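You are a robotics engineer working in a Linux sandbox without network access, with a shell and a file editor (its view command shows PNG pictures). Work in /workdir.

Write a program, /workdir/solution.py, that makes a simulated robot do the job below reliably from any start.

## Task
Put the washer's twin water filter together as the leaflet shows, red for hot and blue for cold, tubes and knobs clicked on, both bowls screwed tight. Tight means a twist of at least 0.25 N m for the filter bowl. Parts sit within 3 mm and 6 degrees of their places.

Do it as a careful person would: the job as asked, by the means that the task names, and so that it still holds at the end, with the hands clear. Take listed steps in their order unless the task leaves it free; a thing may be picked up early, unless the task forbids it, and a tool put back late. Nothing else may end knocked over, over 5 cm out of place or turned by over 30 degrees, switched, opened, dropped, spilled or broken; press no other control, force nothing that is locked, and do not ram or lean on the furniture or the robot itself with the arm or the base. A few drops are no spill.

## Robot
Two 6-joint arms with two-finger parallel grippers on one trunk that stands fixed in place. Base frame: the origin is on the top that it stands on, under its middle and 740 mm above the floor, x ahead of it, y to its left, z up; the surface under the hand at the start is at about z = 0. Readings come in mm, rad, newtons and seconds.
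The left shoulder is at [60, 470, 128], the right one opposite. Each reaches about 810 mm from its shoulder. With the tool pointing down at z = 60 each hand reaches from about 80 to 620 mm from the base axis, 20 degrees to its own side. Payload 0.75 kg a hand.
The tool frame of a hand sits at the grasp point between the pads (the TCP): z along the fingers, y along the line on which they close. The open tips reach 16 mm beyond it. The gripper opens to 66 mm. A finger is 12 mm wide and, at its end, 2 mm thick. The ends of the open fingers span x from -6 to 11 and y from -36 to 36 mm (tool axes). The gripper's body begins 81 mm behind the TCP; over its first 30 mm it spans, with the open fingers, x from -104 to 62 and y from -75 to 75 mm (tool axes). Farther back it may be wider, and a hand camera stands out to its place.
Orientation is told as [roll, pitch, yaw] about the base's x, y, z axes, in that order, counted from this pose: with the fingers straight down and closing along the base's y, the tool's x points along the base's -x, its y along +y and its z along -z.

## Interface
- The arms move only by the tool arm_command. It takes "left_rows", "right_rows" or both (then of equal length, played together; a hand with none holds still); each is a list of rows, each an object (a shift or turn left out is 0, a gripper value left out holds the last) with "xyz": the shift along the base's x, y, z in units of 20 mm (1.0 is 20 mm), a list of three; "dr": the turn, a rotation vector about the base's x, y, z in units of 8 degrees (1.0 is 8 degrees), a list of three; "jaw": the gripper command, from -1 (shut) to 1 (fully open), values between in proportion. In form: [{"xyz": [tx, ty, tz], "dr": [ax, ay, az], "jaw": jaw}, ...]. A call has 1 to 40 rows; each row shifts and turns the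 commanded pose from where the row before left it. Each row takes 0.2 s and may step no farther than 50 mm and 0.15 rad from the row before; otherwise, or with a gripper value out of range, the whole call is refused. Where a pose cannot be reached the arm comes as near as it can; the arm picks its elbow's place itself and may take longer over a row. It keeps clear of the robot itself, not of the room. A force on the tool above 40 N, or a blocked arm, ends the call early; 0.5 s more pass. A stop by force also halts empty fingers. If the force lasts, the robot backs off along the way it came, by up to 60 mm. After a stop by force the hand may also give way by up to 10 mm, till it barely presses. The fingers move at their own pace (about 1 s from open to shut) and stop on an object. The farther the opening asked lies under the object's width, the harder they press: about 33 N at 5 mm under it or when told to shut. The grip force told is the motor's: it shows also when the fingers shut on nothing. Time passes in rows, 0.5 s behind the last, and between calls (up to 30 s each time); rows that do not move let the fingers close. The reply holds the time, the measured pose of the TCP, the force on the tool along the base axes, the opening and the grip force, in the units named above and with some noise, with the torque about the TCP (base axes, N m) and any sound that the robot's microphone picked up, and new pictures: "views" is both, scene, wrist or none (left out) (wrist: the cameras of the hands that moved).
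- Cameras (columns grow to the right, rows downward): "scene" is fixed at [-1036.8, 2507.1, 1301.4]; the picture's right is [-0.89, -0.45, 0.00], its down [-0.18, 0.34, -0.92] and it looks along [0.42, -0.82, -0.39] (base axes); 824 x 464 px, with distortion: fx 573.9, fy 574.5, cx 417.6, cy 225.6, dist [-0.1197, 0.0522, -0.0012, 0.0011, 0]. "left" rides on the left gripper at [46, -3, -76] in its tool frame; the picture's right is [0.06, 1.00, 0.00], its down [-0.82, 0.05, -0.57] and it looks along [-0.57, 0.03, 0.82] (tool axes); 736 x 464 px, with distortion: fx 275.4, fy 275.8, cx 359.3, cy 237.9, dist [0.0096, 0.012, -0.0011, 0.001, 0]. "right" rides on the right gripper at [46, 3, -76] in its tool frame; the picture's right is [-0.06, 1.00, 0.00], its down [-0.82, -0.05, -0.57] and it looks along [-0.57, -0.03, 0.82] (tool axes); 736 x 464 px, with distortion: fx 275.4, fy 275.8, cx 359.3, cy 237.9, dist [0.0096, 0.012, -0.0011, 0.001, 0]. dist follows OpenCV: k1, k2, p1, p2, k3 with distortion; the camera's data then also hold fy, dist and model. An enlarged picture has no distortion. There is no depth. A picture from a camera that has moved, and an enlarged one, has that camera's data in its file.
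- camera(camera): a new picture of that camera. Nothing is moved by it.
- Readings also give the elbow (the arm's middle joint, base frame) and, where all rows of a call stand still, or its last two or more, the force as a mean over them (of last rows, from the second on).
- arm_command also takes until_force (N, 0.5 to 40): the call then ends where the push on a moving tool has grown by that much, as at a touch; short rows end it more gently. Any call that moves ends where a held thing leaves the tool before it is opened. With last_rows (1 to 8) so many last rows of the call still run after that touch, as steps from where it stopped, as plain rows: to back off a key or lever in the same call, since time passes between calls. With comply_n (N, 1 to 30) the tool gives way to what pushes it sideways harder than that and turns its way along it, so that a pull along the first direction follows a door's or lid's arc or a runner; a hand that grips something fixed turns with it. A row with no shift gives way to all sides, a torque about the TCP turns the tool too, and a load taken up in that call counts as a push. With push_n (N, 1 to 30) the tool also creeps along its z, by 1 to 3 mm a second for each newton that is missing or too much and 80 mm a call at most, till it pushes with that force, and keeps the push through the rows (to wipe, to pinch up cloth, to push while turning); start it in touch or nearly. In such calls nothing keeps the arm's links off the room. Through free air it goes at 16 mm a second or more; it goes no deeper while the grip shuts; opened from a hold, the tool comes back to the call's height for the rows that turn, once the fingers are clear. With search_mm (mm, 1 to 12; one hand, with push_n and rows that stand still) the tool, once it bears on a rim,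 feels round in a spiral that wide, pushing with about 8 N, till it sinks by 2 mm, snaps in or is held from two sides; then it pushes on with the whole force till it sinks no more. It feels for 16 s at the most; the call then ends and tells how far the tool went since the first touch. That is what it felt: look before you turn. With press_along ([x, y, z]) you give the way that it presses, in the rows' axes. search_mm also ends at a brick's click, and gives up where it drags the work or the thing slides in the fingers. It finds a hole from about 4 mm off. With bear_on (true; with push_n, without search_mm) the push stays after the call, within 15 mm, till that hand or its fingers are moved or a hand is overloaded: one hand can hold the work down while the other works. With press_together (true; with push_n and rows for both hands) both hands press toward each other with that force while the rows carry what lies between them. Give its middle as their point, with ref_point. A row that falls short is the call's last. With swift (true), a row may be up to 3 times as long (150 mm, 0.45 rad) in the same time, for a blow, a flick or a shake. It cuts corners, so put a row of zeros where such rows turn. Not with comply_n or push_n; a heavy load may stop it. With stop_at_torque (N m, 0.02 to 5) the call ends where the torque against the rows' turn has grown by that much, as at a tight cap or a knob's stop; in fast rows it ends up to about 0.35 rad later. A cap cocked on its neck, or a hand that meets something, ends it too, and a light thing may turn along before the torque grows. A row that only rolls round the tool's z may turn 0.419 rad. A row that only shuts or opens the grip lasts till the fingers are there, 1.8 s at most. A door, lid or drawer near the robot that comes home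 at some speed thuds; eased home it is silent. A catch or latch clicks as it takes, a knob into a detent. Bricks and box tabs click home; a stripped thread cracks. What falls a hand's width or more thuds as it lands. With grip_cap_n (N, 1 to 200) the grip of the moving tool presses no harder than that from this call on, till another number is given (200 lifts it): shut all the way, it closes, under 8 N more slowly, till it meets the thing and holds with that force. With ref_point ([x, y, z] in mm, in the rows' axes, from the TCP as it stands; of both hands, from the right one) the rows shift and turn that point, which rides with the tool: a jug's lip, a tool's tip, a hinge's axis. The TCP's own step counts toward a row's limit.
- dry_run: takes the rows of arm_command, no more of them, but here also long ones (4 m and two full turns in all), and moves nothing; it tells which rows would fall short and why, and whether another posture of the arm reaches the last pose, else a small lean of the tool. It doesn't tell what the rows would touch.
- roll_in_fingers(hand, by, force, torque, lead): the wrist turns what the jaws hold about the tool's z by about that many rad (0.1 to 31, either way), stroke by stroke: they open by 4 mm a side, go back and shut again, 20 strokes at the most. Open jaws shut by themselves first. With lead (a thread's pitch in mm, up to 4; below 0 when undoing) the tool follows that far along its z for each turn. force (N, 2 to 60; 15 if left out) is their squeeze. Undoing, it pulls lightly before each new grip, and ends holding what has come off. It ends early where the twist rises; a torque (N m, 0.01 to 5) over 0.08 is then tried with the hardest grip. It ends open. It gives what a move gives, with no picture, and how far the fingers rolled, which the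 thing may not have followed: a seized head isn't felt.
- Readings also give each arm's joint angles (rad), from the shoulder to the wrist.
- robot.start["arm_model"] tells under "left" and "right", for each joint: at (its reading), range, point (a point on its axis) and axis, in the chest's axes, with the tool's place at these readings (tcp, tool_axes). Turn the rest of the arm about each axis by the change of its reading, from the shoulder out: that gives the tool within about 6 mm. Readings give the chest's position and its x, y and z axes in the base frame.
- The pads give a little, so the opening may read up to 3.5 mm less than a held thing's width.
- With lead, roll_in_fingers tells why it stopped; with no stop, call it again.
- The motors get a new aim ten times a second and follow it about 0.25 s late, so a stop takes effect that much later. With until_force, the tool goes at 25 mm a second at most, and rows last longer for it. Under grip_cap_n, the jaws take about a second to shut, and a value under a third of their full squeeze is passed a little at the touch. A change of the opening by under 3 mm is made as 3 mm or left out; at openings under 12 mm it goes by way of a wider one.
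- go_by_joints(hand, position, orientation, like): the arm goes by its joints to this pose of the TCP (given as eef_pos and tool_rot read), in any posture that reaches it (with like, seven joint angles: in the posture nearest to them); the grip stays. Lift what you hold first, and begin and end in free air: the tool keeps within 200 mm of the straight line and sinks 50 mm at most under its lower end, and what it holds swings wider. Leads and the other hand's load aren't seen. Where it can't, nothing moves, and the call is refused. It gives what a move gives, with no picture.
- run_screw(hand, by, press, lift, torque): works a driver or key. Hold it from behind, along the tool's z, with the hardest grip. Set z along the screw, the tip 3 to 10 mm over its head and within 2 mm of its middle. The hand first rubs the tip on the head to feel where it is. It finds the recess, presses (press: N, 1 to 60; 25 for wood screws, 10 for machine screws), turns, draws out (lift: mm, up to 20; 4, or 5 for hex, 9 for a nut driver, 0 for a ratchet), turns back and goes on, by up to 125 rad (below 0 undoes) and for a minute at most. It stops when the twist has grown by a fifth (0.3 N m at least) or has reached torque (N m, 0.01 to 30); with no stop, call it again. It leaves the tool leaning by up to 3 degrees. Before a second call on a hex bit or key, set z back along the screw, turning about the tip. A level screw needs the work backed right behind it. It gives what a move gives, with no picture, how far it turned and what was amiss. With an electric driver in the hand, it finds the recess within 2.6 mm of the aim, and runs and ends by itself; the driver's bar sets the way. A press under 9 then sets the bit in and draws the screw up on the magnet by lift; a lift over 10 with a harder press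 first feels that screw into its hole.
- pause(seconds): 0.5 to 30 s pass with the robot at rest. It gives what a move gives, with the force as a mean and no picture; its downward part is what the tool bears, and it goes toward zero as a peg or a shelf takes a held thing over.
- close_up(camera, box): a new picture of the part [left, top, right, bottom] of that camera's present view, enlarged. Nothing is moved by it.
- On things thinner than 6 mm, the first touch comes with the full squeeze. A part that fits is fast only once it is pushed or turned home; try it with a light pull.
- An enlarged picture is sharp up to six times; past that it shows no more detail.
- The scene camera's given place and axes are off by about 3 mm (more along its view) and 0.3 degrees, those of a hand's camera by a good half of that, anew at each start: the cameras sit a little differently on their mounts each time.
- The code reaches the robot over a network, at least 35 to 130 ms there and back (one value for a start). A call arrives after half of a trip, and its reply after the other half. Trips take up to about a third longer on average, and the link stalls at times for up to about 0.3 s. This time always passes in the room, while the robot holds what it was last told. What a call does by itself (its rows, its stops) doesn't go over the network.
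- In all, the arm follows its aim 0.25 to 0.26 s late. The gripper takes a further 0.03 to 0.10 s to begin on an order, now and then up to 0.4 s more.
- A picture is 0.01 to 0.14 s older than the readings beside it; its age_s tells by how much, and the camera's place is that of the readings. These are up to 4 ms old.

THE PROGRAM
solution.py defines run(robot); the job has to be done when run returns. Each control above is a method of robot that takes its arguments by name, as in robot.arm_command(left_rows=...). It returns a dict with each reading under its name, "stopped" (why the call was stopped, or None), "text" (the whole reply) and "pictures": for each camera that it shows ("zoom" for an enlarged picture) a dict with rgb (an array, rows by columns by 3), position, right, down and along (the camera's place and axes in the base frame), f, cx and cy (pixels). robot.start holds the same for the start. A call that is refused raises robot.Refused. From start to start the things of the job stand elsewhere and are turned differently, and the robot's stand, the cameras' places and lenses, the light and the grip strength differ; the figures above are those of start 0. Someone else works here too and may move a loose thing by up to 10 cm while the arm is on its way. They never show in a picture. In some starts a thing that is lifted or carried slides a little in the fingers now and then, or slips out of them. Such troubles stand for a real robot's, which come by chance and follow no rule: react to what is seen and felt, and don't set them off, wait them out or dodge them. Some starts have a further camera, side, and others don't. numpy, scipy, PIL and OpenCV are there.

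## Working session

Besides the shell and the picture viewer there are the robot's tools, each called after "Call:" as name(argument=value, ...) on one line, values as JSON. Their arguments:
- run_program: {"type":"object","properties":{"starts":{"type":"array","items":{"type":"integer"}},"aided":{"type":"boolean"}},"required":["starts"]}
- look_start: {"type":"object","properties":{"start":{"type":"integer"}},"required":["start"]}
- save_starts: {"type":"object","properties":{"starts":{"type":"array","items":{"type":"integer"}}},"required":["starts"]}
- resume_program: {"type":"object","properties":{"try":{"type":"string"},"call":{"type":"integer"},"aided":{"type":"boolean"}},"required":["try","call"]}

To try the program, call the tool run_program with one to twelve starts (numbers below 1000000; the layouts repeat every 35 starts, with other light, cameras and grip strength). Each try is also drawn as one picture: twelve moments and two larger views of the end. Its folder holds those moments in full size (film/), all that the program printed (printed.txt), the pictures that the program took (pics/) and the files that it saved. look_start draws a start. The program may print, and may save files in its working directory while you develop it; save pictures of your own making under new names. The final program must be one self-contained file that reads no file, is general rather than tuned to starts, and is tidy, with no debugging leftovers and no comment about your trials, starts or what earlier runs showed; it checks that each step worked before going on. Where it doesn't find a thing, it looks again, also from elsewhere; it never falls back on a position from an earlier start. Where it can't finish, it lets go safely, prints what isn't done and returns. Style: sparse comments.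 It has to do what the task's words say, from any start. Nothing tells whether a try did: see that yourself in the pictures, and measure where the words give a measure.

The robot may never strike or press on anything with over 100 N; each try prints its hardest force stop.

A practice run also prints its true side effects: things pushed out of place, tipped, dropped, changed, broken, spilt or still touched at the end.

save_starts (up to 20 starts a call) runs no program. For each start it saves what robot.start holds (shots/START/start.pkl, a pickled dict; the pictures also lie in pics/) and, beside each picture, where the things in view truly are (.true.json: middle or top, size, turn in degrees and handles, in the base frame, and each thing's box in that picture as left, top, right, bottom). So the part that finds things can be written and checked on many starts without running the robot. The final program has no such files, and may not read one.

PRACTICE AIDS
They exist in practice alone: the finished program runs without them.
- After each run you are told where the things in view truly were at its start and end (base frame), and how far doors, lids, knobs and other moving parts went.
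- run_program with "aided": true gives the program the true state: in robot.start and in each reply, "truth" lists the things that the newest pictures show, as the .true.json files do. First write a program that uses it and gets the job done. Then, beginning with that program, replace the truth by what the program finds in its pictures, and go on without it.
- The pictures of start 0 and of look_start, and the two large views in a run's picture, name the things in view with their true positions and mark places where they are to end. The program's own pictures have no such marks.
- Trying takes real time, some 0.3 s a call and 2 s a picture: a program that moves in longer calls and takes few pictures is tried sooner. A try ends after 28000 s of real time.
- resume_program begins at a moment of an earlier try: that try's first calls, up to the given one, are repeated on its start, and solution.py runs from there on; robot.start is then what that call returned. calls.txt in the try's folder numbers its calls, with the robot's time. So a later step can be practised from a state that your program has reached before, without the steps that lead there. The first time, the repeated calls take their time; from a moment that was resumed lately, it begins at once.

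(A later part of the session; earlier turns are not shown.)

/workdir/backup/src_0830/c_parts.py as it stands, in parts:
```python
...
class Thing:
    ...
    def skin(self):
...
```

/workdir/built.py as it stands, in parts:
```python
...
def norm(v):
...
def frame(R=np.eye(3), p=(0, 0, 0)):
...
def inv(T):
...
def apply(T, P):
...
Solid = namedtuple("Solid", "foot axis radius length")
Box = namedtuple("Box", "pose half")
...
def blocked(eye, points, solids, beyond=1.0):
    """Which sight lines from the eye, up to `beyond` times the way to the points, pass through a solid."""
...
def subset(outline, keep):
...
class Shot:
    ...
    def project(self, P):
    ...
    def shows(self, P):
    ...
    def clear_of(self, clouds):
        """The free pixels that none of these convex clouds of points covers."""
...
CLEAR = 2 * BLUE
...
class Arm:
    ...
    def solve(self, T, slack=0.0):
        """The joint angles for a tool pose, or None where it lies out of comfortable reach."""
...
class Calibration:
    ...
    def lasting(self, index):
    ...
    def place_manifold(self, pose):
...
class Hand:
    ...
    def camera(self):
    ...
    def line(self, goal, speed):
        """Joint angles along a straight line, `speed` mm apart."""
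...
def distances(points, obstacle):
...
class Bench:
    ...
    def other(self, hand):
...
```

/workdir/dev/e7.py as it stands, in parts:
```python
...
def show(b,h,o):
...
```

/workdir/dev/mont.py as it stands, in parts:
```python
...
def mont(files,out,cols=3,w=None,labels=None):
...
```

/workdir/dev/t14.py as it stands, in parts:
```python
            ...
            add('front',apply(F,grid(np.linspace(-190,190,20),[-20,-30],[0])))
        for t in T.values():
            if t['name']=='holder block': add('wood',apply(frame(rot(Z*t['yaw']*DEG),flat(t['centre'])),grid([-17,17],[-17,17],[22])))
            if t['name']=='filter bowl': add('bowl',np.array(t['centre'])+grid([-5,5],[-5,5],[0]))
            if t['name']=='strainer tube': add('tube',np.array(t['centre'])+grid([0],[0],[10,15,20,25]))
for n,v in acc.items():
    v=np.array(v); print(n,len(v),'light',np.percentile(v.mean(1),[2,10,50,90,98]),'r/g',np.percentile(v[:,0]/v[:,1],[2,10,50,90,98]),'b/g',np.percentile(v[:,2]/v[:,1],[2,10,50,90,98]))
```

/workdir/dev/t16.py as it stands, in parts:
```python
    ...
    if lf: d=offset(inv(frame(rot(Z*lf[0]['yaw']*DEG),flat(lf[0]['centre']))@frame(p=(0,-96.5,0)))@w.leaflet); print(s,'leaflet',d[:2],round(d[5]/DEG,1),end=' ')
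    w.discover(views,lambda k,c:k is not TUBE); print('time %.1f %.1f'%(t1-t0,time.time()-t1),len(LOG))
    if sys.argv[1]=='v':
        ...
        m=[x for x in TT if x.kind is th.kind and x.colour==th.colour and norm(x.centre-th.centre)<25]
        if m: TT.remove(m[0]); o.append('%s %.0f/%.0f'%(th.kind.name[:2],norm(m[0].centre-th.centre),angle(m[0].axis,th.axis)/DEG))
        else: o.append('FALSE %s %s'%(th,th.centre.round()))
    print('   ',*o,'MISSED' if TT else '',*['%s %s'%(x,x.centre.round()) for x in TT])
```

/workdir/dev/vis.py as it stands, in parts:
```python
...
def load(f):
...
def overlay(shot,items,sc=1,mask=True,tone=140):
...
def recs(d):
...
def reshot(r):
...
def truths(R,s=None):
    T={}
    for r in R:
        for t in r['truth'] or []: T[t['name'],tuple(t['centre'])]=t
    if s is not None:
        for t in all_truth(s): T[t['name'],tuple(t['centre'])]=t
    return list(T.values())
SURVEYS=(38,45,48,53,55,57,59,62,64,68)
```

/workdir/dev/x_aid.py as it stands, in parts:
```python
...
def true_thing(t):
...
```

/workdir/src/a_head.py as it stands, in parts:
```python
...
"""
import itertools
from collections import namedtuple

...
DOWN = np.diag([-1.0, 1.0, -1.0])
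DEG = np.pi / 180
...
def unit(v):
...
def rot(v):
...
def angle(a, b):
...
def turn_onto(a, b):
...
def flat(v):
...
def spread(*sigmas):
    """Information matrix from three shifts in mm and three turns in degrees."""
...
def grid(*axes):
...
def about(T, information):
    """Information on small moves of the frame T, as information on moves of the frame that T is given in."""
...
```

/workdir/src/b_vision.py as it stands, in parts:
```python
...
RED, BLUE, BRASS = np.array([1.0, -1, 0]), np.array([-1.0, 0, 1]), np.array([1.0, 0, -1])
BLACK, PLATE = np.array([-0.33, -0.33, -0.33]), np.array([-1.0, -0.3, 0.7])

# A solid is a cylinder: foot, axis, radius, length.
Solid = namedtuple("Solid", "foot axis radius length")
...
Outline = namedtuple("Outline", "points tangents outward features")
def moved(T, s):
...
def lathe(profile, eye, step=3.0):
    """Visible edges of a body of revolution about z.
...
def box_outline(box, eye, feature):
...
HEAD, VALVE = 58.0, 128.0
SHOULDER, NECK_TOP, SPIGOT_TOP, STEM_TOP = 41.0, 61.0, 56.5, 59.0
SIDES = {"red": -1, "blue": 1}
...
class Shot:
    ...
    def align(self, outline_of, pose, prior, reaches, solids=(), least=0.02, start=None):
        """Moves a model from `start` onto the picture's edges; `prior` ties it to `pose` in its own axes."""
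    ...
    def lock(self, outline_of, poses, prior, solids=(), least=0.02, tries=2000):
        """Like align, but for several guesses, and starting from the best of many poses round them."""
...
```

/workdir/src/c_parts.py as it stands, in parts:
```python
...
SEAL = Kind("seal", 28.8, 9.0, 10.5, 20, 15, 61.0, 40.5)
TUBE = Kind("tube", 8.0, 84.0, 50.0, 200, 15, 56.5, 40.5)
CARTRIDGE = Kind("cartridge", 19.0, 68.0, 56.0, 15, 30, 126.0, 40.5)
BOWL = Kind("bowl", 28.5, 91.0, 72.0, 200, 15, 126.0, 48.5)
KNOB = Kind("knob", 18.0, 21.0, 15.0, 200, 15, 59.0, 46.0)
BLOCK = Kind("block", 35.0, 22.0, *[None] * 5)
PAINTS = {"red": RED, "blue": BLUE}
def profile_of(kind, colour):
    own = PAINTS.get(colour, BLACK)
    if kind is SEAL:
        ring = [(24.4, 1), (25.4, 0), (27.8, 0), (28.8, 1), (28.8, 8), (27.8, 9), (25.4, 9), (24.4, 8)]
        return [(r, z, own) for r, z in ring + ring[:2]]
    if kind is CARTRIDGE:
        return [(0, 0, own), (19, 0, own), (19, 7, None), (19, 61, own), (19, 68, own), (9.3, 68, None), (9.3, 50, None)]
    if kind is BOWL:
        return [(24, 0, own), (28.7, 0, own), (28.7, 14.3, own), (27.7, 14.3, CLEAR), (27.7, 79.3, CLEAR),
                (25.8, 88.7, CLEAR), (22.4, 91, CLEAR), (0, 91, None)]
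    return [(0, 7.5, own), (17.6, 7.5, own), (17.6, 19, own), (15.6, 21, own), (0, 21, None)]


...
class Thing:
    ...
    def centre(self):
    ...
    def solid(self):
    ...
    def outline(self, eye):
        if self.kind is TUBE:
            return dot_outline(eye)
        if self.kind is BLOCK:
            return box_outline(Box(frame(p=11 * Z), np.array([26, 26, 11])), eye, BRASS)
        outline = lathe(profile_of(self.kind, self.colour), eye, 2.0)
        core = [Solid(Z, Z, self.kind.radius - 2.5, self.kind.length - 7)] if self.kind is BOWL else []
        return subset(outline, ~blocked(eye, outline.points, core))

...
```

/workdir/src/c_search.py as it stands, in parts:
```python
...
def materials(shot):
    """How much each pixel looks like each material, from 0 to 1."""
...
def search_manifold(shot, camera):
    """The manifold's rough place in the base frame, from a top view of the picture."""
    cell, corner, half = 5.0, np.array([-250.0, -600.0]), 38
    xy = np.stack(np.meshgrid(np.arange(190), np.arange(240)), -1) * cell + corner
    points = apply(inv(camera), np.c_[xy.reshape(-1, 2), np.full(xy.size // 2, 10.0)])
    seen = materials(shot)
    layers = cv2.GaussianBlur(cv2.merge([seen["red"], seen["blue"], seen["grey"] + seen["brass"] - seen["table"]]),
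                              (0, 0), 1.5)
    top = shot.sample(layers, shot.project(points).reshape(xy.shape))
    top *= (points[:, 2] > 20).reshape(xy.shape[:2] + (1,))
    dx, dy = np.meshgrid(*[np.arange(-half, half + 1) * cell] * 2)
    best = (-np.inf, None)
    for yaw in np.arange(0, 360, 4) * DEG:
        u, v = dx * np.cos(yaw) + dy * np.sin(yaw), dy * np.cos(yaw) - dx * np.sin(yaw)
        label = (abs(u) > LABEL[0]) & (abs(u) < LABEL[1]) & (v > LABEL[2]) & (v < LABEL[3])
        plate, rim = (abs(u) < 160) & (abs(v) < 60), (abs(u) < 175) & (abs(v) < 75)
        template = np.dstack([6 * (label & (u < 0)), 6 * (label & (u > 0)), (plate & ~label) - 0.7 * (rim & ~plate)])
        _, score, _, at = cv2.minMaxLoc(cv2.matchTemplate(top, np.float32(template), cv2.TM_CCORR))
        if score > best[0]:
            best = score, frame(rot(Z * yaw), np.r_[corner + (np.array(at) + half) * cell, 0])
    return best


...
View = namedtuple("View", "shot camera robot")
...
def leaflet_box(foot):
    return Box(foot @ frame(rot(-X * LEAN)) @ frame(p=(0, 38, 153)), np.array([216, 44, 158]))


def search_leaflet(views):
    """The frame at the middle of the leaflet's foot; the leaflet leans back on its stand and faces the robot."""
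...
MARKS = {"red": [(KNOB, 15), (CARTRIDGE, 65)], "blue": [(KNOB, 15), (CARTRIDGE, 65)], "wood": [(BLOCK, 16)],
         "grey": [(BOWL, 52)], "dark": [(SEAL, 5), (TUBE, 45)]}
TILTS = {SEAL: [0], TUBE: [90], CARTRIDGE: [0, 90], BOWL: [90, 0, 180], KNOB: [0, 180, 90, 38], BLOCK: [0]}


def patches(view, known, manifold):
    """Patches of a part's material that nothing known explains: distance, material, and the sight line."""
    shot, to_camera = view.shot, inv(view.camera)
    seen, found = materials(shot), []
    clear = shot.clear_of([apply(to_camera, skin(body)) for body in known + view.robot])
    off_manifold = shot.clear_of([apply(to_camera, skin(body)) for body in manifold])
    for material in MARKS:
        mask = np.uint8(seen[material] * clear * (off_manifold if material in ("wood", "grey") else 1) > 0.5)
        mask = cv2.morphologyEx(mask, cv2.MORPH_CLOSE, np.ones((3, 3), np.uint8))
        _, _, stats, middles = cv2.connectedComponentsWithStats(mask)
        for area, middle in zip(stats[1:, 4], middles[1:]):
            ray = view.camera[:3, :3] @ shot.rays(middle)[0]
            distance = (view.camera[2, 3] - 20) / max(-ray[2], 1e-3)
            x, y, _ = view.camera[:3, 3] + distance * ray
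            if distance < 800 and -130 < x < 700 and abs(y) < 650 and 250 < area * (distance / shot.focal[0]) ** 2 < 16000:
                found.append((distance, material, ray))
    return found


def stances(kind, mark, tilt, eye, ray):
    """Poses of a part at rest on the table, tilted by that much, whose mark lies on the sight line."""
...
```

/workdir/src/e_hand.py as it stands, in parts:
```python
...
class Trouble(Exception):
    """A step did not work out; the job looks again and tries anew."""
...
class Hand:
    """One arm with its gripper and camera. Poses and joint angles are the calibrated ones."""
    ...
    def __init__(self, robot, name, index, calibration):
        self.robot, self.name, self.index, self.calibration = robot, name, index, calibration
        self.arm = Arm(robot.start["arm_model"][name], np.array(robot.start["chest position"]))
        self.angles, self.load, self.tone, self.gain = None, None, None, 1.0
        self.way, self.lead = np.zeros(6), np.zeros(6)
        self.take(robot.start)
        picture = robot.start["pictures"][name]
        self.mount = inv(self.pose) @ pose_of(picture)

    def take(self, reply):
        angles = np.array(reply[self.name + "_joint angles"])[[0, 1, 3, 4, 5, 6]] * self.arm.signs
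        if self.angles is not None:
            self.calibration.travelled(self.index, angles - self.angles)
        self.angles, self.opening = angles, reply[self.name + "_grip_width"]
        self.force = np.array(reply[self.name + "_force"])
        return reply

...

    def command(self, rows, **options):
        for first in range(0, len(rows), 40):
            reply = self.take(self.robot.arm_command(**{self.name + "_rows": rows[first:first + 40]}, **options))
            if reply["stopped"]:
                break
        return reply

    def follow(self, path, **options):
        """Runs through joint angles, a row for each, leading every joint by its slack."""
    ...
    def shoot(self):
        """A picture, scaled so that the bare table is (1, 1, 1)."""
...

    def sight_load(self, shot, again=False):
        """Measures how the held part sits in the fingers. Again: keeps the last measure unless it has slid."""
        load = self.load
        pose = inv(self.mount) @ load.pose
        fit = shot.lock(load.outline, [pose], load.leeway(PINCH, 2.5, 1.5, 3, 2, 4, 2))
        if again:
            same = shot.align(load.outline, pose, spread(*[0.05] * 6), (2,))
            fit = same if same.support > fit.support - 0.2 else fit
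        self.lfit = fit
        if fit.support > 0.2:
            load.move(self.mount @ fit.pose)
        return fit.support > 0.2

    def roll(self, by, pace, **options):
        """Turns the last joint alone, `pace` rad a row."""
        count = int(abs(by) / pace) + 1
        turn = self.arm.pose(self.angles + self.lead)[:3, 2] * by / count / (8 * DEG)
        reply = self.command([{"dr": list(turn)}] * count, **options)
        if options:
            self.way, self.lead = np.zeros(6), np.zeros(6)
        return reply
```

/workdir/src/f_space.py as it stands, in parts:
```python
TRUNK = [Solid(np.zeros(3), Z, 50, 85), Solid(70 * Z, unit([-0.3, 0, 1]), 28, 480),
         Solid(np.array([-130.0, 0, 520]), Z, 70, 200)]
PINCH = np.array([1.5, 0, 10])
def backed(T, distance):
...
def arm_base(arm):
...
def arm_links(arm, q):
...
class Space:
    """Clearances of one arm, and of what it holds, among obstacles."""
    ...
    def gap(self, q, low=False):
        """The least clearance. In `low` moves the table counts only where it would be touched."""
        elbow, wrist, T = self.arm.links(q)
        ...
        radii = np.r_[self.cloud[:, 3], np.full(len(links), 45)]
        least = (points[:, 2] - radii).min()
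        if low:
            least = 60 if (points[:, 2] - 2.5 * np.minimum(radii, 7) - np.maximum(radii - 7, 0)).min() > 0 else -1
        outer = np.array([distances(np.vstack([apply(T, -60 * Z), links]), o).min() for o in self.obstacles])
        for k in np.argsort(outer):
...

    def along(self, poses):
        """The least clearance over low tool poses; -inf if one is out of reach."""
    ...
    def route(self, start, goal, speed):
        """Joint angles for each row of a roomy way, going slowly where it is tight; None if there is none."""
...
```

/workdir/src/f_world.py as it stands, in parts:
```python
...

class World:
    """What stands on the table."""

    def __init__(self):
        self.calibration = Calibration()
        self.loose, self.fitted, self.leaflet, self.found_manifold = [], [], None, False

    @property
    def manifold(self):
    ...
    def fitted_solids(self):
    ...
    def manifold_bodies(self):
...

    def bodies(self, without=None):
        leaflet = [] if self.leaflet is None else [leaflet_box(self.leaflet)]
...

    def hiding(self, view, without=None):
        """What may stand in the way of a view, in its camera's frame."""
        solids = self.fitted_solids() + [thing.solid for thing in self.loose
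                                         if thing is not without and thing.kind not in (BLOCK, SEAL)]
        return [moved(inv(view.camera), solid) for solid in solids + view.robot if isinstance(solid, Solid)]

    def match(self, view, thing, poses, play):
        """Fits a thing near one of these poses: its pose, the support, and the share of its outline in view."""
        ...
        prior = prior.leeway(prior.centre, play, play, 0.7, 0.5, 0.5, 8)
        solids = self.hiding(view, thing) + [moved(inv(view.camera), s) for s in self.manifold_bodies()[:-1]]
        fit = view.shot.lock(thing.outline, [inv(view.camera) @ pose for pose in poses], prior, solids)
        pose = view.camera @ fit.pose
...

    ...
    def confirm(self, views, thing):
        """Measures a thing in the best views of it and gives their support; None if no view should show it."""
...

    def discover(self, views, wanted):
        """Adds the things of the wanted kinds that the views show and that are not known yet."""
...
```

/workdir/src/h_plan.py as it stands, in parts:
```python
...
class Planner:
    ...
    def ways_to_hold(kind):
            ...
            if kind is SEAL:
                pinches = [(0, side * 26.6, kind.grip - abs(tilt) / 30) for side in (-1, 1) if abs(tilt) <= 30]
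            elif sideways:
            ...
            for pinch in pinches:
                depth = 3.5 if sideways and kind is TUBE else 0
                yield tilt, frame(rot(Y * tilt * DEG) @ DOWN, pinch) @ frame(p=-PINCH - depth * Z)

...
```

```bash
cd /workdir; python3 - <<'E'
p='src/c_search.py'; s=open(p).read()
s=s.replace("frame(p=(0, 38, 153)), np.array([216, 44, 158]))","frame(p=(0, 145, 153)), np.array([216, 150, 158]))")
a=s.index('def patches'); b=s.index('        mask = cv2.morph')
s=s[:a]+'''def patches(view, known):
    """Patches of each material that its known bodies do not explain: distance, material, and the sight line."""
    shot, seen, found = view.shot, materials(view.shot), []
    for material, bodies in known.items():
        clear = shot.clear_of([apply(inv(view.camera), skin(body)) for body in bodies + view.robot])
        mask = np.uint8(seen[material] * clear > 0.5)
'''+s[b:]
open(p,'w').write(s)
p='src/f_world.py'; s=open(p).read()
a=s.index('    def bodies('); b=s.index('    def hiding')
s=s[:a]+'''    def leaflet_bodies(self):
        return [] if self.leaflet is None else [leaflet_box(self.leaflet)]

    def part_solids(self, without=None):
        return self.fitted_solids() + [thing.solid for thing in self.loose if thing is not without]

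'''+s[b:]
a=s.index('    def discover(')
s=s[:a]+'''    def explain(self, views, view, material, ray, wanted):
        """The thing that accounts best for a patch, with its merit."""
        best, colour = (0.5, None), material if material in PAINTS else None
        for kind, mark in MARKS[material]:
            for rank, tilt in enumerate(TILTS[kind] if (kind, colour) in wanted else ()):
                poses = list(stances(kind, mark, tilt, view.camera[:3, 3], ray))
                thing, trust = Thing(kind, colour, poses[0]), 0.85 if rank else 1
                if trust < best[0] or any(distances(thing.centre[None], box) < 0 for box in self.leaflet_bodies()):
                    continue
                thing.pose, support, share = self.match(view, thing, poses, 9)
                if support * min(share + 0.4, 1) > 0.5:
                    best = max(best, (trust * (self.confirm(views, thing) or 0), thing), key=lambda pair: pair[0])
                LOG.append((material, 0, kind.name, tilt, support, best[0], thing.centre))
        return best

    def discover(self, views, wanted):
        """Adds those of the wanted things, given by kind and colour, that the views show."""
        known = self.part_solids() + [Box(self.manifold @ frame(p=(s * 90, -46, 10)), np.array([63, 15, 1])) for s in (-1, 1)]
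        backdrop = known + self.leaflet_bodies()
        known = {"red": known, "blue": known, "dark": backdrop}
        known["wood"] = known["grey"] = backdrop + self.manifold_bodies()
        seeds = [(*patch, view) for view in views for patch in patches(view, known)]
        found = []
        for distance, material, ray, view in sorted(seeds, key=lambda seed: seed[0]):
            eye = view.camera[:3, 3]
            explained = [thing.solid._replace(radius=thing.kind.radius + 8) for _, thing in found]
            if not blocked(eye, np.array([eye + 2 * distance * ray]), explained)[0]:
                merit, thing = self.explain(views, view, material, ray, wanted)
                if thing and all(norm(thing.centre - other.centre) > 20 for other in self.loose):
                    found.append((merit, thing))
                    self.loose.append(thing)
        wanted = list(wanted)
        for merit, thing in sorted(found, key=lambda pair: -pair[0]):
            thing.merit = merit
            if (thing.kind, thing.colour) in wanted:
                wanted.remove((thing.kind, thing.colour))
            else:
                LOG.append(('extra', 0, thing.kind.name, 0, merit, 0, thing.centre))
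                self.loose.remove(thing)
LOG=[]
'''
open(p,'w').write(s)
p='src/c_parts.py'; s=open(p).read()
s=s.replace("[(0, 7.5, own), (17.6, 7.5, own)","[(4, 6, None), (4, 0, own), (8, 0, own), (8, 7.5, own), (17.6, 7.5, own)")
s=s.replace('''        core = [Solid(Z, Z, self.kind.radius - 2.5, self.kind.length - 7)] if self.kind is BOWL else []
        return subset(outline, ~blocked(eye, outline.points, core))''','''        core = {BOWL: [Solid(Z, Z, 26, 84)], KNOB: [Solid(8 * Z, Z, 17, 10)]}.get(self.kind, [])
        return subset(outline, ~blocked(eye, outline.points, core) & ~self.inner(eye, outline))''').replace(" & ~self.inner(eye, outline)","")
open(p,'w').write(s)
p='dev/t16.py'; s=open(p).read()
s=s.replace("lambda k,c:k is not TUBE","[(SEAL,None),(BLOCK,None),(BOWL,None)]*2+[(k,c) for k in(KNOB,CARTRIDGE) for c in PAINTS]")
s=s.replace("o.append('%s %.0f/%.0f'%(th.kind.name[:2],","o.append('%s %.2f %.0f/%.0f'%(th.kind.name[:2],th.merit,").replace("for x in TT])","for x in TT],[(l[2],round(l[4],2)) for l in LOG if l[0]=='extra'])")
open(p,'w').write(s)
p='dev/vis.py'; s=open(p).read()
s=s.replace("    return list(T.values())\nSURV","    U=[]\n    for t in T.values():\n        if not any(u['name']==t['name'] and norm(np.subtract(u['centre'],t['centre']))<3 for u in U): U.append(t)\n    return U\nSURV")
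open(p,'w').write(s)
E
cd dev; python3 t16.py q 38 45 48 53 55 > /tmp/o1 & cd /workdir/dev; python3 t16.py q 57 59 62 64 68 > /tmp/o2; wait; cat /tmp/o1 /tmp/o2
```

```text
38 leaflet [-0.66 -2.82] -1.0 time 1.7 11.3 73
    ca 0.69 5/0 se 0.90 7/0 kn 1.00 9/0 bl 0.91 5/0 ca 0.73 8/1 se 0.73 8/0 bl 0.91 7/0 bo 0.75 9/1 kn 0.91 6/0 bo 0.79 7/0  []
45 leaflet [-0.86 -1.68] -1.0 time 2.7 14.0 95
    se 0.85 4/0 kn 0.75 10/38 se 0.74 1/0 bl 0.98 4/0 bl 0.91 3/0 ca 0.72 3/0 ca 0.76 1/1 bo 0.69 4/0 kn 0.98 5/0 bo 0.94 5/1  []
48 leaflet [-0.24 -4.52] -1.0 time 1.4 12.6 90
    bl 0.90 7/0 se 0.89 4/0 se 0.88 8/0 ca 0.77 8/1 kn 1.00 7/0 bl 0.86 6/0 bo 0.63 6/1 ca 0.76 4/1 kn 0.88 7/0 bo 0.85 7/1  []
53 leaflet [3.52 2.23] -1.0 time 1.2 10.7 86
    ca 0.98 4/0 bl 0.99 5/0 kn 1.00 5/0 se 0.92 3/0 bo 0.80 3/0 kn 0.91 2/0 bl 0.88 4/0 bo 0.74 4/1 ca 0.71 2/0 se 0.96 1/0  []
55 leaflet [-3.41 -2.17] 0.0 time 1.2 9.1 66
    kn 1.00 7/0 bl 0.92 5/0 ca 0.68 4/1 se 1.00 4/0 ca 0.70 5/1 kn 0.88 4/0 bo 0.93 5/1 se 1.00 3/0 bl 0.83 4/0 bo 0.88 5/1  []
57 leaflet [-3.56  2.52] 0.0 time 1.7 13.1 80
    se 0.95 2/0 kn 1.00 5/0 bo 0.79 5/1 bl 0.88 1/0 se 0.94 4/0 ca 0.71 7/0 kn 1.00 2/0 bl 0.91 7/0 bo 0.70 1/0 ca 0.78 3/0  []
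59 leaflet [3.  3.5] 0.0 time 1.8 11.4 84
    ca 0.73 5/0 kn 0.98 2/0 se 0.93 7/0 bl 0.88 4/0 bl 0.91 9/0 bo 0.69 6/1 ca 0.78 11/0 se 0.92 7/0 kn 1.00 6/0 bo 0.67 11/1  []
time 1.4 16.7 115
    bo 0.81 11/1 se 0.85 5/0 kn 1.00 5/0 bl 0.85 8/0 kn 1.00 13/0 bl 0.90 13/0 bo 0.68 9/1 ca 0.73 9/0 se 1.00 12/0 ca 0.66 11/0  []
64 leaflet [ 0.42 -1.91] -1.0 time 1.3 11.1 77
    se 0.89 3/0 se 0.91 1/0 kn 1.00 2/0 bl 0.94 1/0 ca 0.72 2/1 bl 0.89 3/0 kn 0.78 4/0 bo 0.86 2/1 ca 0.74 3/0 bo 0.65 3/1  []
68 leaflet [-9.18 -2.15] 1.0 time 1.1 10.5 85
    bl 0.92 12/0 se 0.69 6/0 se 0.88 7/0 bl 0.83 8/0 ca 0.73 6/1 ca 0.76 14/0 kn 0.92 8/0 bo 0.80 12/3 kn 1.00 12/0 bo 0.79 6/1  []
```

```bash
cd /workdir/dev; cat > t18.py <<'E'
from vis import *
ims=[]
for s in (38,45,53,55,62,68):
    R=[r for r in recs('022_start%d'%s) if 'final' in r]; T=[true_thing(t) for t in truths(R,s)]
    for kind in (TUBE,KNOB):
      c=[]
      for th in T:
        if th is None or th.kind is not kind: continue
        for r in R:
            sh=reshot(r); P=apply(inv(r['final']),skin(th.solid))
            if sh.shows(P).all(): c.append((norm(P.mean(0)),sh,sh.project(P.mean(0))[0]))
      c.sort(key=lambda x:x[0])
      for d,sh,u in c[:5:2] if kind is TUBE else c[:2]:
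        im=cv2.copyMakeBorder(overlay(sh,[],1,False),60,60,60,60,0); x,y=(u+60).astype(int); w=50 if kind is TUBE else 30
        ims.append(cv2.resize(im[y-w:y+w,x-w:x+w],(220,220),interpolation=cv2.INTER_CUBIC))
mont(ims,'/tmp/m.png',5)
L=pickle.load(open('/workdir/runs/022_start38/log.pkl','rb')); print([k for k in L[3][2] if not k.startswith(('left','right'))])
E
python3 t18.py; grep -h -o "heard[^']*" /workdir/runs/*/printed.txt | sort | uniq -c
```

```text
['stopped', 'text', 'clock', 'chest position', 'chest axes', 'truth', 'pictures']
      2 heard: snap
```

View /tmp/m.png

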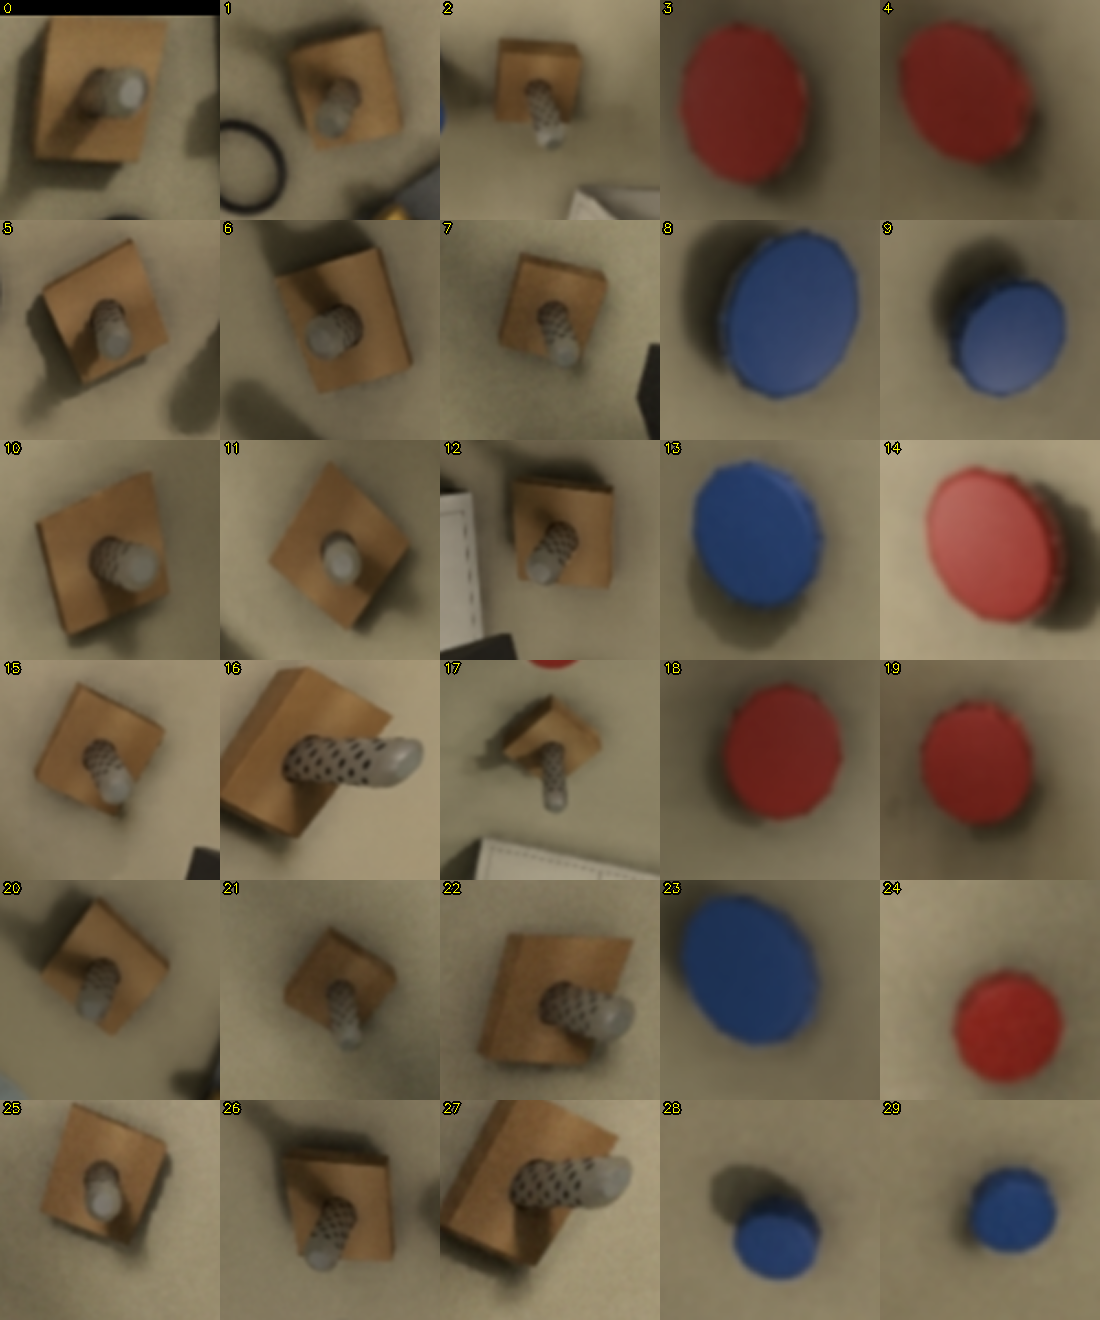

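```bash
cd /workdir; cat > src/c_parts.py <<'E'


# Each part stands on its own origin, z up as it sits in the filter. It is pinched from above at the height `grip`
# with the force `squeeze`, and fitted with the hand leaning `lean` degrees at most. It meets what it goes over at
# the height `entry` and ends at `seat`.
Kind = namedtuple("Kind", "name radius length grip squeeze lean entry seat")
SEAL = Kind("seal", 28.8, 9.0, 10.5, 20, 15, 61.0, 40.5)
TUBE = Kind("tube", 8.0, 84.0, 50.0, 200, 15, 56.5, 40.5)
CARTRIDGE = Kind("cartridge", 19.0, 68.0, 56.0, 15, 30, 126.0, 40.5)
BOWL = Kind("bowl", 28.5, 91.0, 72.0, 200, 0, 126.0, 48.5)
KNOB = Kind("knob", 18.0, 21.0, 15.0, 200, 15, 59.0, 46.0)
BLOCK = Kind("block", 35.0, 22.0, *[None] * 5)
PAINTS = {"red": RED, "blue": BLUE}
SEAL_WALL = 26.6


def profile_of(kind, colour):
    own = PAINTS.get(colour, BLACK)
    if kind is SEAL:
        ring = [(24.4, 1), (25.4, 0), (27.8, 0), (28.8, 1), (28.8, 8), (27.8, 9), (25.4, 9), (24.4, 8)]
        return [(r, z, own) for r, z in ring + ring[:2]]
    if kind is TUBE:
        return [(0, 0, STEEL), (8, 0, STEEL), (8, 78, STEEL), (5, 84, STEEL), (0, 84, None)]
    if kind is CARTRIDGE:
        return [(0, 0, own), (19, 0, own), (19, 7, None), (19, 61, own), (19, 68, own), (9.3, 68, None),
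                (9.3, 50, None)]
    if kind is BOWL:
        return [(24, 0, own), (28.7, 0, own), (28.7, 14.3, own), (27.7, 14.3, CLEAR), (27.7, 79.3, CLEAR),
                (25.8, 88.7, CLEAR), (22.4, 91, CLEAR), (0, 91, None)]
    return [(4, 6, None), (4, 0, own), (8, 0, own), (8, 7.5, own), (17.6, 7.5, own), (17.6, 19, own), (15.6, 21, own),
            (0, 21, None)]


def dot_outline(eye):
    """The rims of the tube's black dots; from near by they tell more than its shiny wall."""
    row, column, a = grid(np.arange(8), np.arange(8), np.arange(6) * np.pi / 3).T
    around = (column + row / 2) * np.pi / 4
    normal = np.c_[np.cos(around), np.sin(around), 0 * a]
    side, middle = np.cross(Z, normal), 7.9 * normal + np.outer(23 + 7 * row, Z)
    outward = np.cos(a)[:, None] * side + np.outer(np.sin(a), Z)
    outline = Outline(middle + 1.5 * outward, np.cross(normal, outward), outward, np.tile(BLACK, (len(a), 1)))
    return subset(outline, (unit(eye - middle) * normal).sum(1) > 0.45 * np.sin(angle(eye - 46 * Z, Z)))


class Thing:
    """A part or a block. A tube that stands in a block goes where that goes."""

    def __init__(self, kind, colour, pose, block=None):
        self.kind, self.colour, self.own_pose, self.block = kind, colour, pose, block

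    def __str__(self):
        return f"{self.colour or ''} {self.kind.name}".strip()

    @property
    def pose(self):
        return self.block.pose if self.block else self.own_pose

    @pose.setter
    def pose(self, pose):
        self.own_pose, self.block = pose, None

    @property
    def centre(self):
        return apply(self.pose, Z * self.kind.length / 2)

    @property
    def axis(self):
        return self.pose[:3, 2]

    @property
    def solid(self):
        return Solid(self.pose[:3, 3], self.axis, self.kind.radius, self.kind.length)

    def outline(self, eye):
        if self.kind is BLOCK:
            return box_outline(Box(frame(p=11 * Z), np.array([26, 26, 11])), eye, BRASS)
        if self.kind is TUBE and norm(eye - 46 * Z) < 150:
            return dot_outline(eye)
        outline = lathe(profile_of(self.kind, self.colour), eye, 2.0)
        core = {BOWL: [Solid(Z, Z, 26, 84)], KNOB: [Solid(8 * Z, Z, 17, 10)]}.get(self.kind, [])
        return subset(outline, ~blocked(eye, outline.points, core))

    def move(self, pose):
        """Takes on a pose; a round part keeps its turn about its own axis."""
        turn = pose[:3, :3] if self.kind is BLOCK else turn_onto(self.axis, pose[:3, 2]) @ self.pose[:3, :3]
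        self.pose = frame(turn, pose[:3, 3])

    def leeway(self, point, *sigmas):
        """A prior on the pose, from shifts along and turns about the outer axes through a point."""
        cover = np.linalg.inv(about(inv(self.pose) @ frame(p=point), spread(*sigmas)))
        cover[5, 5] += (20 * DEG if self.kind is TUBE else 0) ** 2
        return np.linalg.inv(cover)
E
python3 - <<'E'
p='/workdir/src/b_vision.py'; s=open(p).read()
s=s.replace("BLACK, PLATE = np.array([-0.33, -0.33, -0.33]), np.array([-1.0, -0.3, 0.7])\n","BLACK, PLATE = np.array([-0.33, -0.33, -0.33]), np.array([-1.0, -0.3, 0.7])\nCLEAR, STEEL = 2 * BLUE, np.array([-1.0, -0.5, 0.8])\n")
s=s.replace("SHOULDER, NECK_TOP, SPIGOT_TOP, STEM_TOP = 41.0, 61.0, 56.5, 59.0","NECK_TOP, STEM_TOP = 61.0, 59.0")
open(p,'w').write(s)
p='/workdir/src/c_search.py'; s=open(p).read()
s=s.replace("TUBE: [90]","TUBE: [90, 0]")
open(p,'w').write(s)

p='/workdir/src/e_hand.py'; s=open(p).read()
s=s.replace('''        self.force = np.array(reply[self.name + "_force"])
''','''        self.force, self.torque = np.array(reply[self.name + "_force"]), np.array(reply[self.name + "_wrist_torque"])
        self.clicked |= any(line.startswith("heard") and ("snap" in line or "click" in line)
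                            for line in reply["text"].splitlines())
''')
s=s.replace("        self.way, self.lead = np.zeros(6), np.zeros(6)\n        self.take(robot.start)","        self.way, self.lead, self.clicked = np.zeros(6), np.zeros(6), False\n        self.take(robot.start)")
s=s.replace('''            self.way, self.lead = np.zeros(6), np.zeros(6)
        return reply

    def trim''','''            self.way, self.lead = np.zeros(6), np.zeros(6)
            raise Trouble(reply["stopped"])
        return reply

    def trim''')
a=s.index('    def sight_load'); b=s.index('    def roll')
s=s[:a]+'''    def holds(self):
        width = 4.4 if self.load.kind is SEAL else 2 * self.load.kind.radius
        return max(1.5, width - 6) < self.opening < width + 5

    def sight_load(self, shot, again=False):
        """Measures how the held part sits in the fingers. Again: keeps the last measure unless it has slid."""
        load = self.load
        pose = inv(self.mount) @ load.pose
        fit = shot.lock(load.outline, [pose], load.leeway(PINCH, 2.5, 1.5, 3, 2, 4, 2))
        if again:
            same = shot.align(load.outline, pose, spread(*[0.05] * 6), (2,))
            fit = same if same.support > fit.support - 0.2 else fit
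        self.lfit = fit
        if fit.support > 0.25:
            load.move(self.mount @ fit.pose)
        return fit.support > 0.25

'''+s[b:]
open(p,'w').write(s)

p='/workdir/src/f_space.py'; s=open(p).read()
s=s.replace('''        """The least clearance. In `low` moves the table counts only where it would be touched."""''','''        """The least clearance. Height counts for less than room; in `low` moves only where it runs out."""''')
s=s.replace('''        least = (points[:, 2] - radii).min()
''','''        least = (points[:, 2] - radii).min()
        least = min(least, 15 + least / 5)
''')
open(p,'w').write(s)

p='/workdir/src/f_world.py'; s=open(p).read()
s=s.replace('''class World:''','''STEPS = [(kind, colour) for kind in (SEAL, TUBE, CARTRIDGE, BOWL, KNOB) for colour in SIDES]


def part_for(kind, colour):
    return kind, colour if kind in (CARTRIDGE, KNOB) else None


class World:''')
s=s.replace('''[], [], None, False
''','''[], [], None, False
        self.tubes_in_blocks = 2
''')
s=s.replace('''    def explain(''','''    def missing(self, held):
        """Kind and colour of each thing that should be on the table and has not been found there."""
        wanted = [part_for(*step) for step in STEPS if step not in self.fitted] + [(BLOCK, None)] * 2
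        for thing in self.loose + held:
            wanted.remove((thing.kind, thing.colour))
        return wanted

    def forget(self, thing):
        self.loose = [other for other in self.loose if other is not thing and other.block is not thing]

    def update(self, views, held):
        """Measures the known things anew, forgets those that are gone, and looks for the missing ones."""
        for thing in [thing for thing in self.loose if not thing.block]:
            support = self.confirm(views, thing)
            LOG.append(('confirm', 0, thing.kind.name, 0, -1 if support is None else support, 0, thing.centre))
            if support is not None and support < 0.4:
                self.forget(thing)
        wanted = self.missing(held)
        for _ in range(self.tubes_in_blocks - sum(bool(thing.block) for thing in self.loose)):
            wanted.remove((TUBE, None))
        known = list(self.loose)
        if wanted:
            self.discover(views, wanted)
        for block in [thing for thing in self.loose if thing.kind is BLOCK and thing not in known]:
            if sum(bool(thing.block) for thing in self.loose) < self.tubes_in_blocks:
                self.loose.append(Thing(TUBE, None, None, block))

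    def explain(''')
s=s.replace("self.loose.remove(thing)\nLOG","self.forget(thing)\nLOG")
s=s.replace('''        solids = self.fitted_solids() + [thing.solid for thing in self.loose
                                         if thing is not without and thing.kind not in (BLOCK, SEAL)]
        return [moved(inv(view.camera), solid) for solid in solids + view.robot if isinstance(solid, Solid)]
''','''        solids = self.fitted_solids() + [thing.solid for thing in self.loose
                                         if thing is not without and thing.kind not in (BLOCK, SEAL)]
        solids += self.manifold_bodies() if without else []
        return [moved(inv(view.camera), solid) for solid in solids + view.robot if isinstance(solid, Solid)]
''')
s=s.replace('''        solids = self.hiding(view, thing) + [moved(inv(view.camera), s) for s in self.manifold_bodies()[:-1]]
        fit = view.shot.lock(thing.outline, [inv(view.camera) @ pose for pose in poses], prior, solids)''','''        fit = view.shot.lock(thing.outline, [inv(view.camera) @ pose for pose in poses], prior, self.hiding(view, thing))''')
s=s.replace('''        solids = self.hiding(view, thing) + [moved(inv(view.camera), s) for s in self.manifold_bodies()[:-1]]
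        return np.mean(view.shot.shows(points) & ~blocked(np.zeros(3), points, solids))''','''        return np.mean(view.shot.shows(points) & ~blocked(np.zeros(3), points, self.hiding(view, thing)))''')
open(p,'w').write(s)
E
cat > src/g_bench.py <<'E'


# Places to look from, high over the table: heading from the shoulder, reach, the tool's lean and roll.
VIEWS = [(-45, 240, 0, -45), (-60, 240, 0, 0), (-75, 400, 0, -45), (-60, 240, 0, 45), (-30, 240, 0, 45),
         (-15, 240, 0, -45), (15, 320, 15, -90)]
MORE_VIEWS = [(-90, 240, 0, 45), (-100, 300, 0, 0), (-60, 400, 15, 45), (-45, 440, 20, 0), (-25, 420, 20, -45),
              (-10, 400, 15, 45), (0, 200, -15, 0), (-45, 200, -15, 0), (20, 240, 0, 45)]


class Bench(World):
    """The table with the two hands that look at it and move over it."""

    def __init__(self, robot):
        super().__init__()
        self.hands = [Hand(robot, name, k, self.calibration) for k, name in enumerate(("left", "right"))]
        self.stand = TRUNK + [body for hand in self.hands for body in arm_base(hand.arm)]

    def other(self, hand):
        return self.hands[1 - hand.index]

    def other_arm(self, hand):
        return arm_links(self.other(hand).arm, self.other(hand).q)

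    @property
    def held(self):
        return [hand.load for hand in self.hands if hand.load]

    def obstacles(self, without=None):
        return self.stand + self.manifold_bodies() + self.leaflet_bodies() + self.part_solids(without)

    def space(self, hand, without=None):
        return Space(hand.arm, self.obstacles(without), 66)

    def travel(self, hand, goal):
        q, load = hand.arm.solve(goal, 0.05), hand.load
        space = Space(hand.arm, self.obstacles() + self.other_arm(hand), hand.opening, load and skin(load.solid))
        path = None if q is None else space.route(hand.q, q, 36 if load else 45)
        if path is None:
            raise Trouble("no free way")
        hand.follow(path)

    def park(self, hand):
        goal = frame(DOWN, hand.arm.shoulder + [240, 0, 170])
        if norm(hand.pose[:3, 3] - goal[:3, 3]) > 30:
            self.travel(hand, goal)

    def look(self, hand):
        """A new view, with the hand calibrated on the manifold where that shows; also whether it does."""
        shot = hand.shoot()
        robot = self.stand + self.other_arm(hand) + ([moved(hand.pose, hand.load.solid)] if hand.load else [])
        seen = self.sight_manifold(hand, View(shot, hand.camera, robot))
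        return View(shot, hand.camera, robot), seen

    def sight_manifold(self, hand, view):
        """Calibrates on the manifold. Where it is not as expected, it is sought in the whole picture."""
        def fit_at(pose):
            self.mfit = view.shot.align(manifold_outline, inv(view.camera) @ pose, spread(20, 20, 20, 4, 4, 4),
                                   (12, 9, 6, 4, 3, 2, 2), self.hiding(view), least=0.012)
            return self.mfit

        def observe(fit):
            return self.calibration.observe(hand.index, hand.camera_with, fit)

        if self.found_manifold:
            fit = fit_at(self.manifold)
            if fit.seen < 100 or (fit.support > 0.6 and observe(fit)):
                return fit.seen >= 100
        fitted, self.fitted = self.fitted, []
        fit = fit_at(search_manifold(view.shot, view.camera))
        self.fitted = fitted
        if fit.support < 0.6 or fit.seen < 150:
            return False
        if not (self.found_manifold and observe(fit)):
            self.calibration.place_manifold(view.camera @ fit.pose)
            self.found_manifold = True
            return observe(fit)
        return True

    def sight(self, view, thing):
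        """Measures a loose thing from near by; False if it is not seen there."""
        thing = thing.block or thing
        prior = thing.leeway(thing.centre, 4, 4, 3, 1.5, 1.5, 4)
        fit = view.shot.lock(thing.outline, [inv(view.camera) @ thing.pose], prior, self.hiding(view, thing))
        self.fit = fit
        if fit.support > 0.4:
            thing.move(view.camera @ fit.pose)
        return fit.support > 0.4

    @staticmethod
    def lookouts(hand, views):
        side = np.sign(hand.arm.shoulder[1])
        for heading, reach, lean, roll in views:
            T = frame(rot(-Y * lean * DEG) @ rot(Z * side * roll * DEG) @ DOWN, (reach, 0, 300))
            yield frame(rot(Z * side * heading * DEG), flat(hand.arm.shoulder)) @ T

    def lookouts_over(self, hand, point):
        """Poses that show the table round a point, with the camera on different sides."""
        reach, space = point - hand.arm.shoulder, self.space(hand)
        for roll in (-70, 0, 70):
            turns = [rot(Z * np.arctan2(reach[1], reach[0])) @ rot(-Y * lean * DEG) @ rot(Z * roll * DEG) @ DOWN
                     for lean in (0, 15, -15, 30, -30, 45)]
            poses = [backed(frame(R, flat(point) + 30 * R[:, 0]), 260) for R in turns]
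            yield from [T for T in poses if space.along([T]) > 25][:1]

    def tour(self, hand, poses):
        """The views from those of the poses that the hand gets to."""
        self.park(self.other(hand))
        taken = []
        for T in poses:
            with contextlib.suppress(Trouble):
                self.travel(hand, T)
                taken.append((hand.angles, self.look(hand)[0]))
        return taken

    def survey(self, views):
        tours = [(hand, self.tour(hand, self.lookouts(hand, views))) for hand in self.hands]
        views = [view._replace(camera=hand.arm.pose(angles + self.calibration.lasting(hand.index)) @ hand.mount)
                 for hand, taken in tours for angles, view in taken]
        leaflet = search_leaflet(views)
        self.leaflet = self.leaflet if leaflet is None else leaflet
        if self.found_manifold:
            self.update(views, self.held)

    def look_over(self, point):
        hand = min(self.hands, key=lambda hand: norm(point - hand.arm.shoulder) - 1000 * bool(hand.load))
        self.update([view for _, view in self.tour(hand, self.lookouts_over(hand, point))], self.held)
E
python3 - <<'E'
p='/workdir/src/a_head.py'; s=open(p).read()
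s=s.replace("import itertools\n","import contextlib\nimport itertools\n")
open(p,'w').write(s)
p='/workdir/src/c_search.py'; s=open(p).read()
s=s.replace("np.array(at) + half) * cell, 0])\n    return best\n","np.array(at) + half) * cell, 0])\n    return best[1]\n")
open(p,'w').write(s)
p='/workdir/src/e_hand.py'; s=open(p).read()
s=s.replace('''    def command(self''','''    def camera_with(self, errors):
        return self.arm.pose(self.angles + errors) @ self.mount

    def command(self''')
open(p,'w').write(s)
p='/workdir/src/h_plan.py'; s=open(p).read()
s=s.replace('''                depth = 3.5 if sideways and kind is TUBE else 0
                yield tilt, frame(rot(Y * tilt * DEG) @ DOWN, pinch) @ frame(p=-PINCH - depth * Z)''','''                between_pads = PINCH * [kind is not BOWL, 1, 1.35 if sideways and kind is TUBE else 1]
                yield tilt, frame(rot(Y * tilt * DEG) @ DOWN, pinch) @ frame(p=-between_pads)''').replace("side * 26.6","side * SEAL_WALL")
open(p,'w').write(s)
E
cat dev/fake.py
```

```text
from vis import *
import vis,time
exec(open('/workdir/dev/x_head.py').read()); exec(open('/workdir/dev/x_aid.py').read())
class R0:
    def __init__(s,n): s.start=pickle.load(open(f'/workdir/shots/{n}/start.pkl','rb'))
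def bench(n):
    b=Bench(R0(n)); tr=all_truth(n); t=[t for t in tr if 'manifold' in t['name']][0]
    b.loose=[x for x in map(true_thing,tr) if x]; b.calibration.place_manifold(frame(rot(Z*t['yaw']*DEG),flat(t['centre']))); b.found_manifold=True
    for t in tr:
        if t['name']=='leaflet': b.leaflet=frame(rot(Z*t['yaw']*DEG),flat(t['centre']))@frame(p=(0,-96.5,0))
    return b
if __name__=='__main__':
  for n in map(int,sys.argv[1:]):
    b=bench(n); P=Planner(b); t0=time.time(); o=[]
    for k in(SEAL,TUBE,CARTRIDGE,BOWL,KNOB):
        for c in SIDES:
            s=k.name[0]+':'
            for it in range(4):
                ts=[t for t in b.loose if t.kind is k and t.colour in(None,c)]
                if not ts: s+='?'; break
                seat=(b.manifold@seat_of(k,c))[:3,3]; oth=(b.manifold@seat_of(k,'blue'))[:3,3]
                th=min(ts,key=lambda t:norm(t.centre-seat)-norm(t.centre-oth)); p=P.plan(th,c)
                if p is None: s+='NONE'; break
                s+='%s%d%s(%d)'%(p.hand.name[0].upper(),round(angle(p.grip[:3,2],-Z)/DEG),'' if p.place is None else '>' if p.place[2,2]>.9 else '_',p.cost)
                if p.place is None: b.loose.remove(th); break
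                th.pose=p.place
            b.fitted.append((k,c)); o.append(s)
    print(n,' '.join(o),'%.0fs'%(time.time()-t0),flush=True)
```

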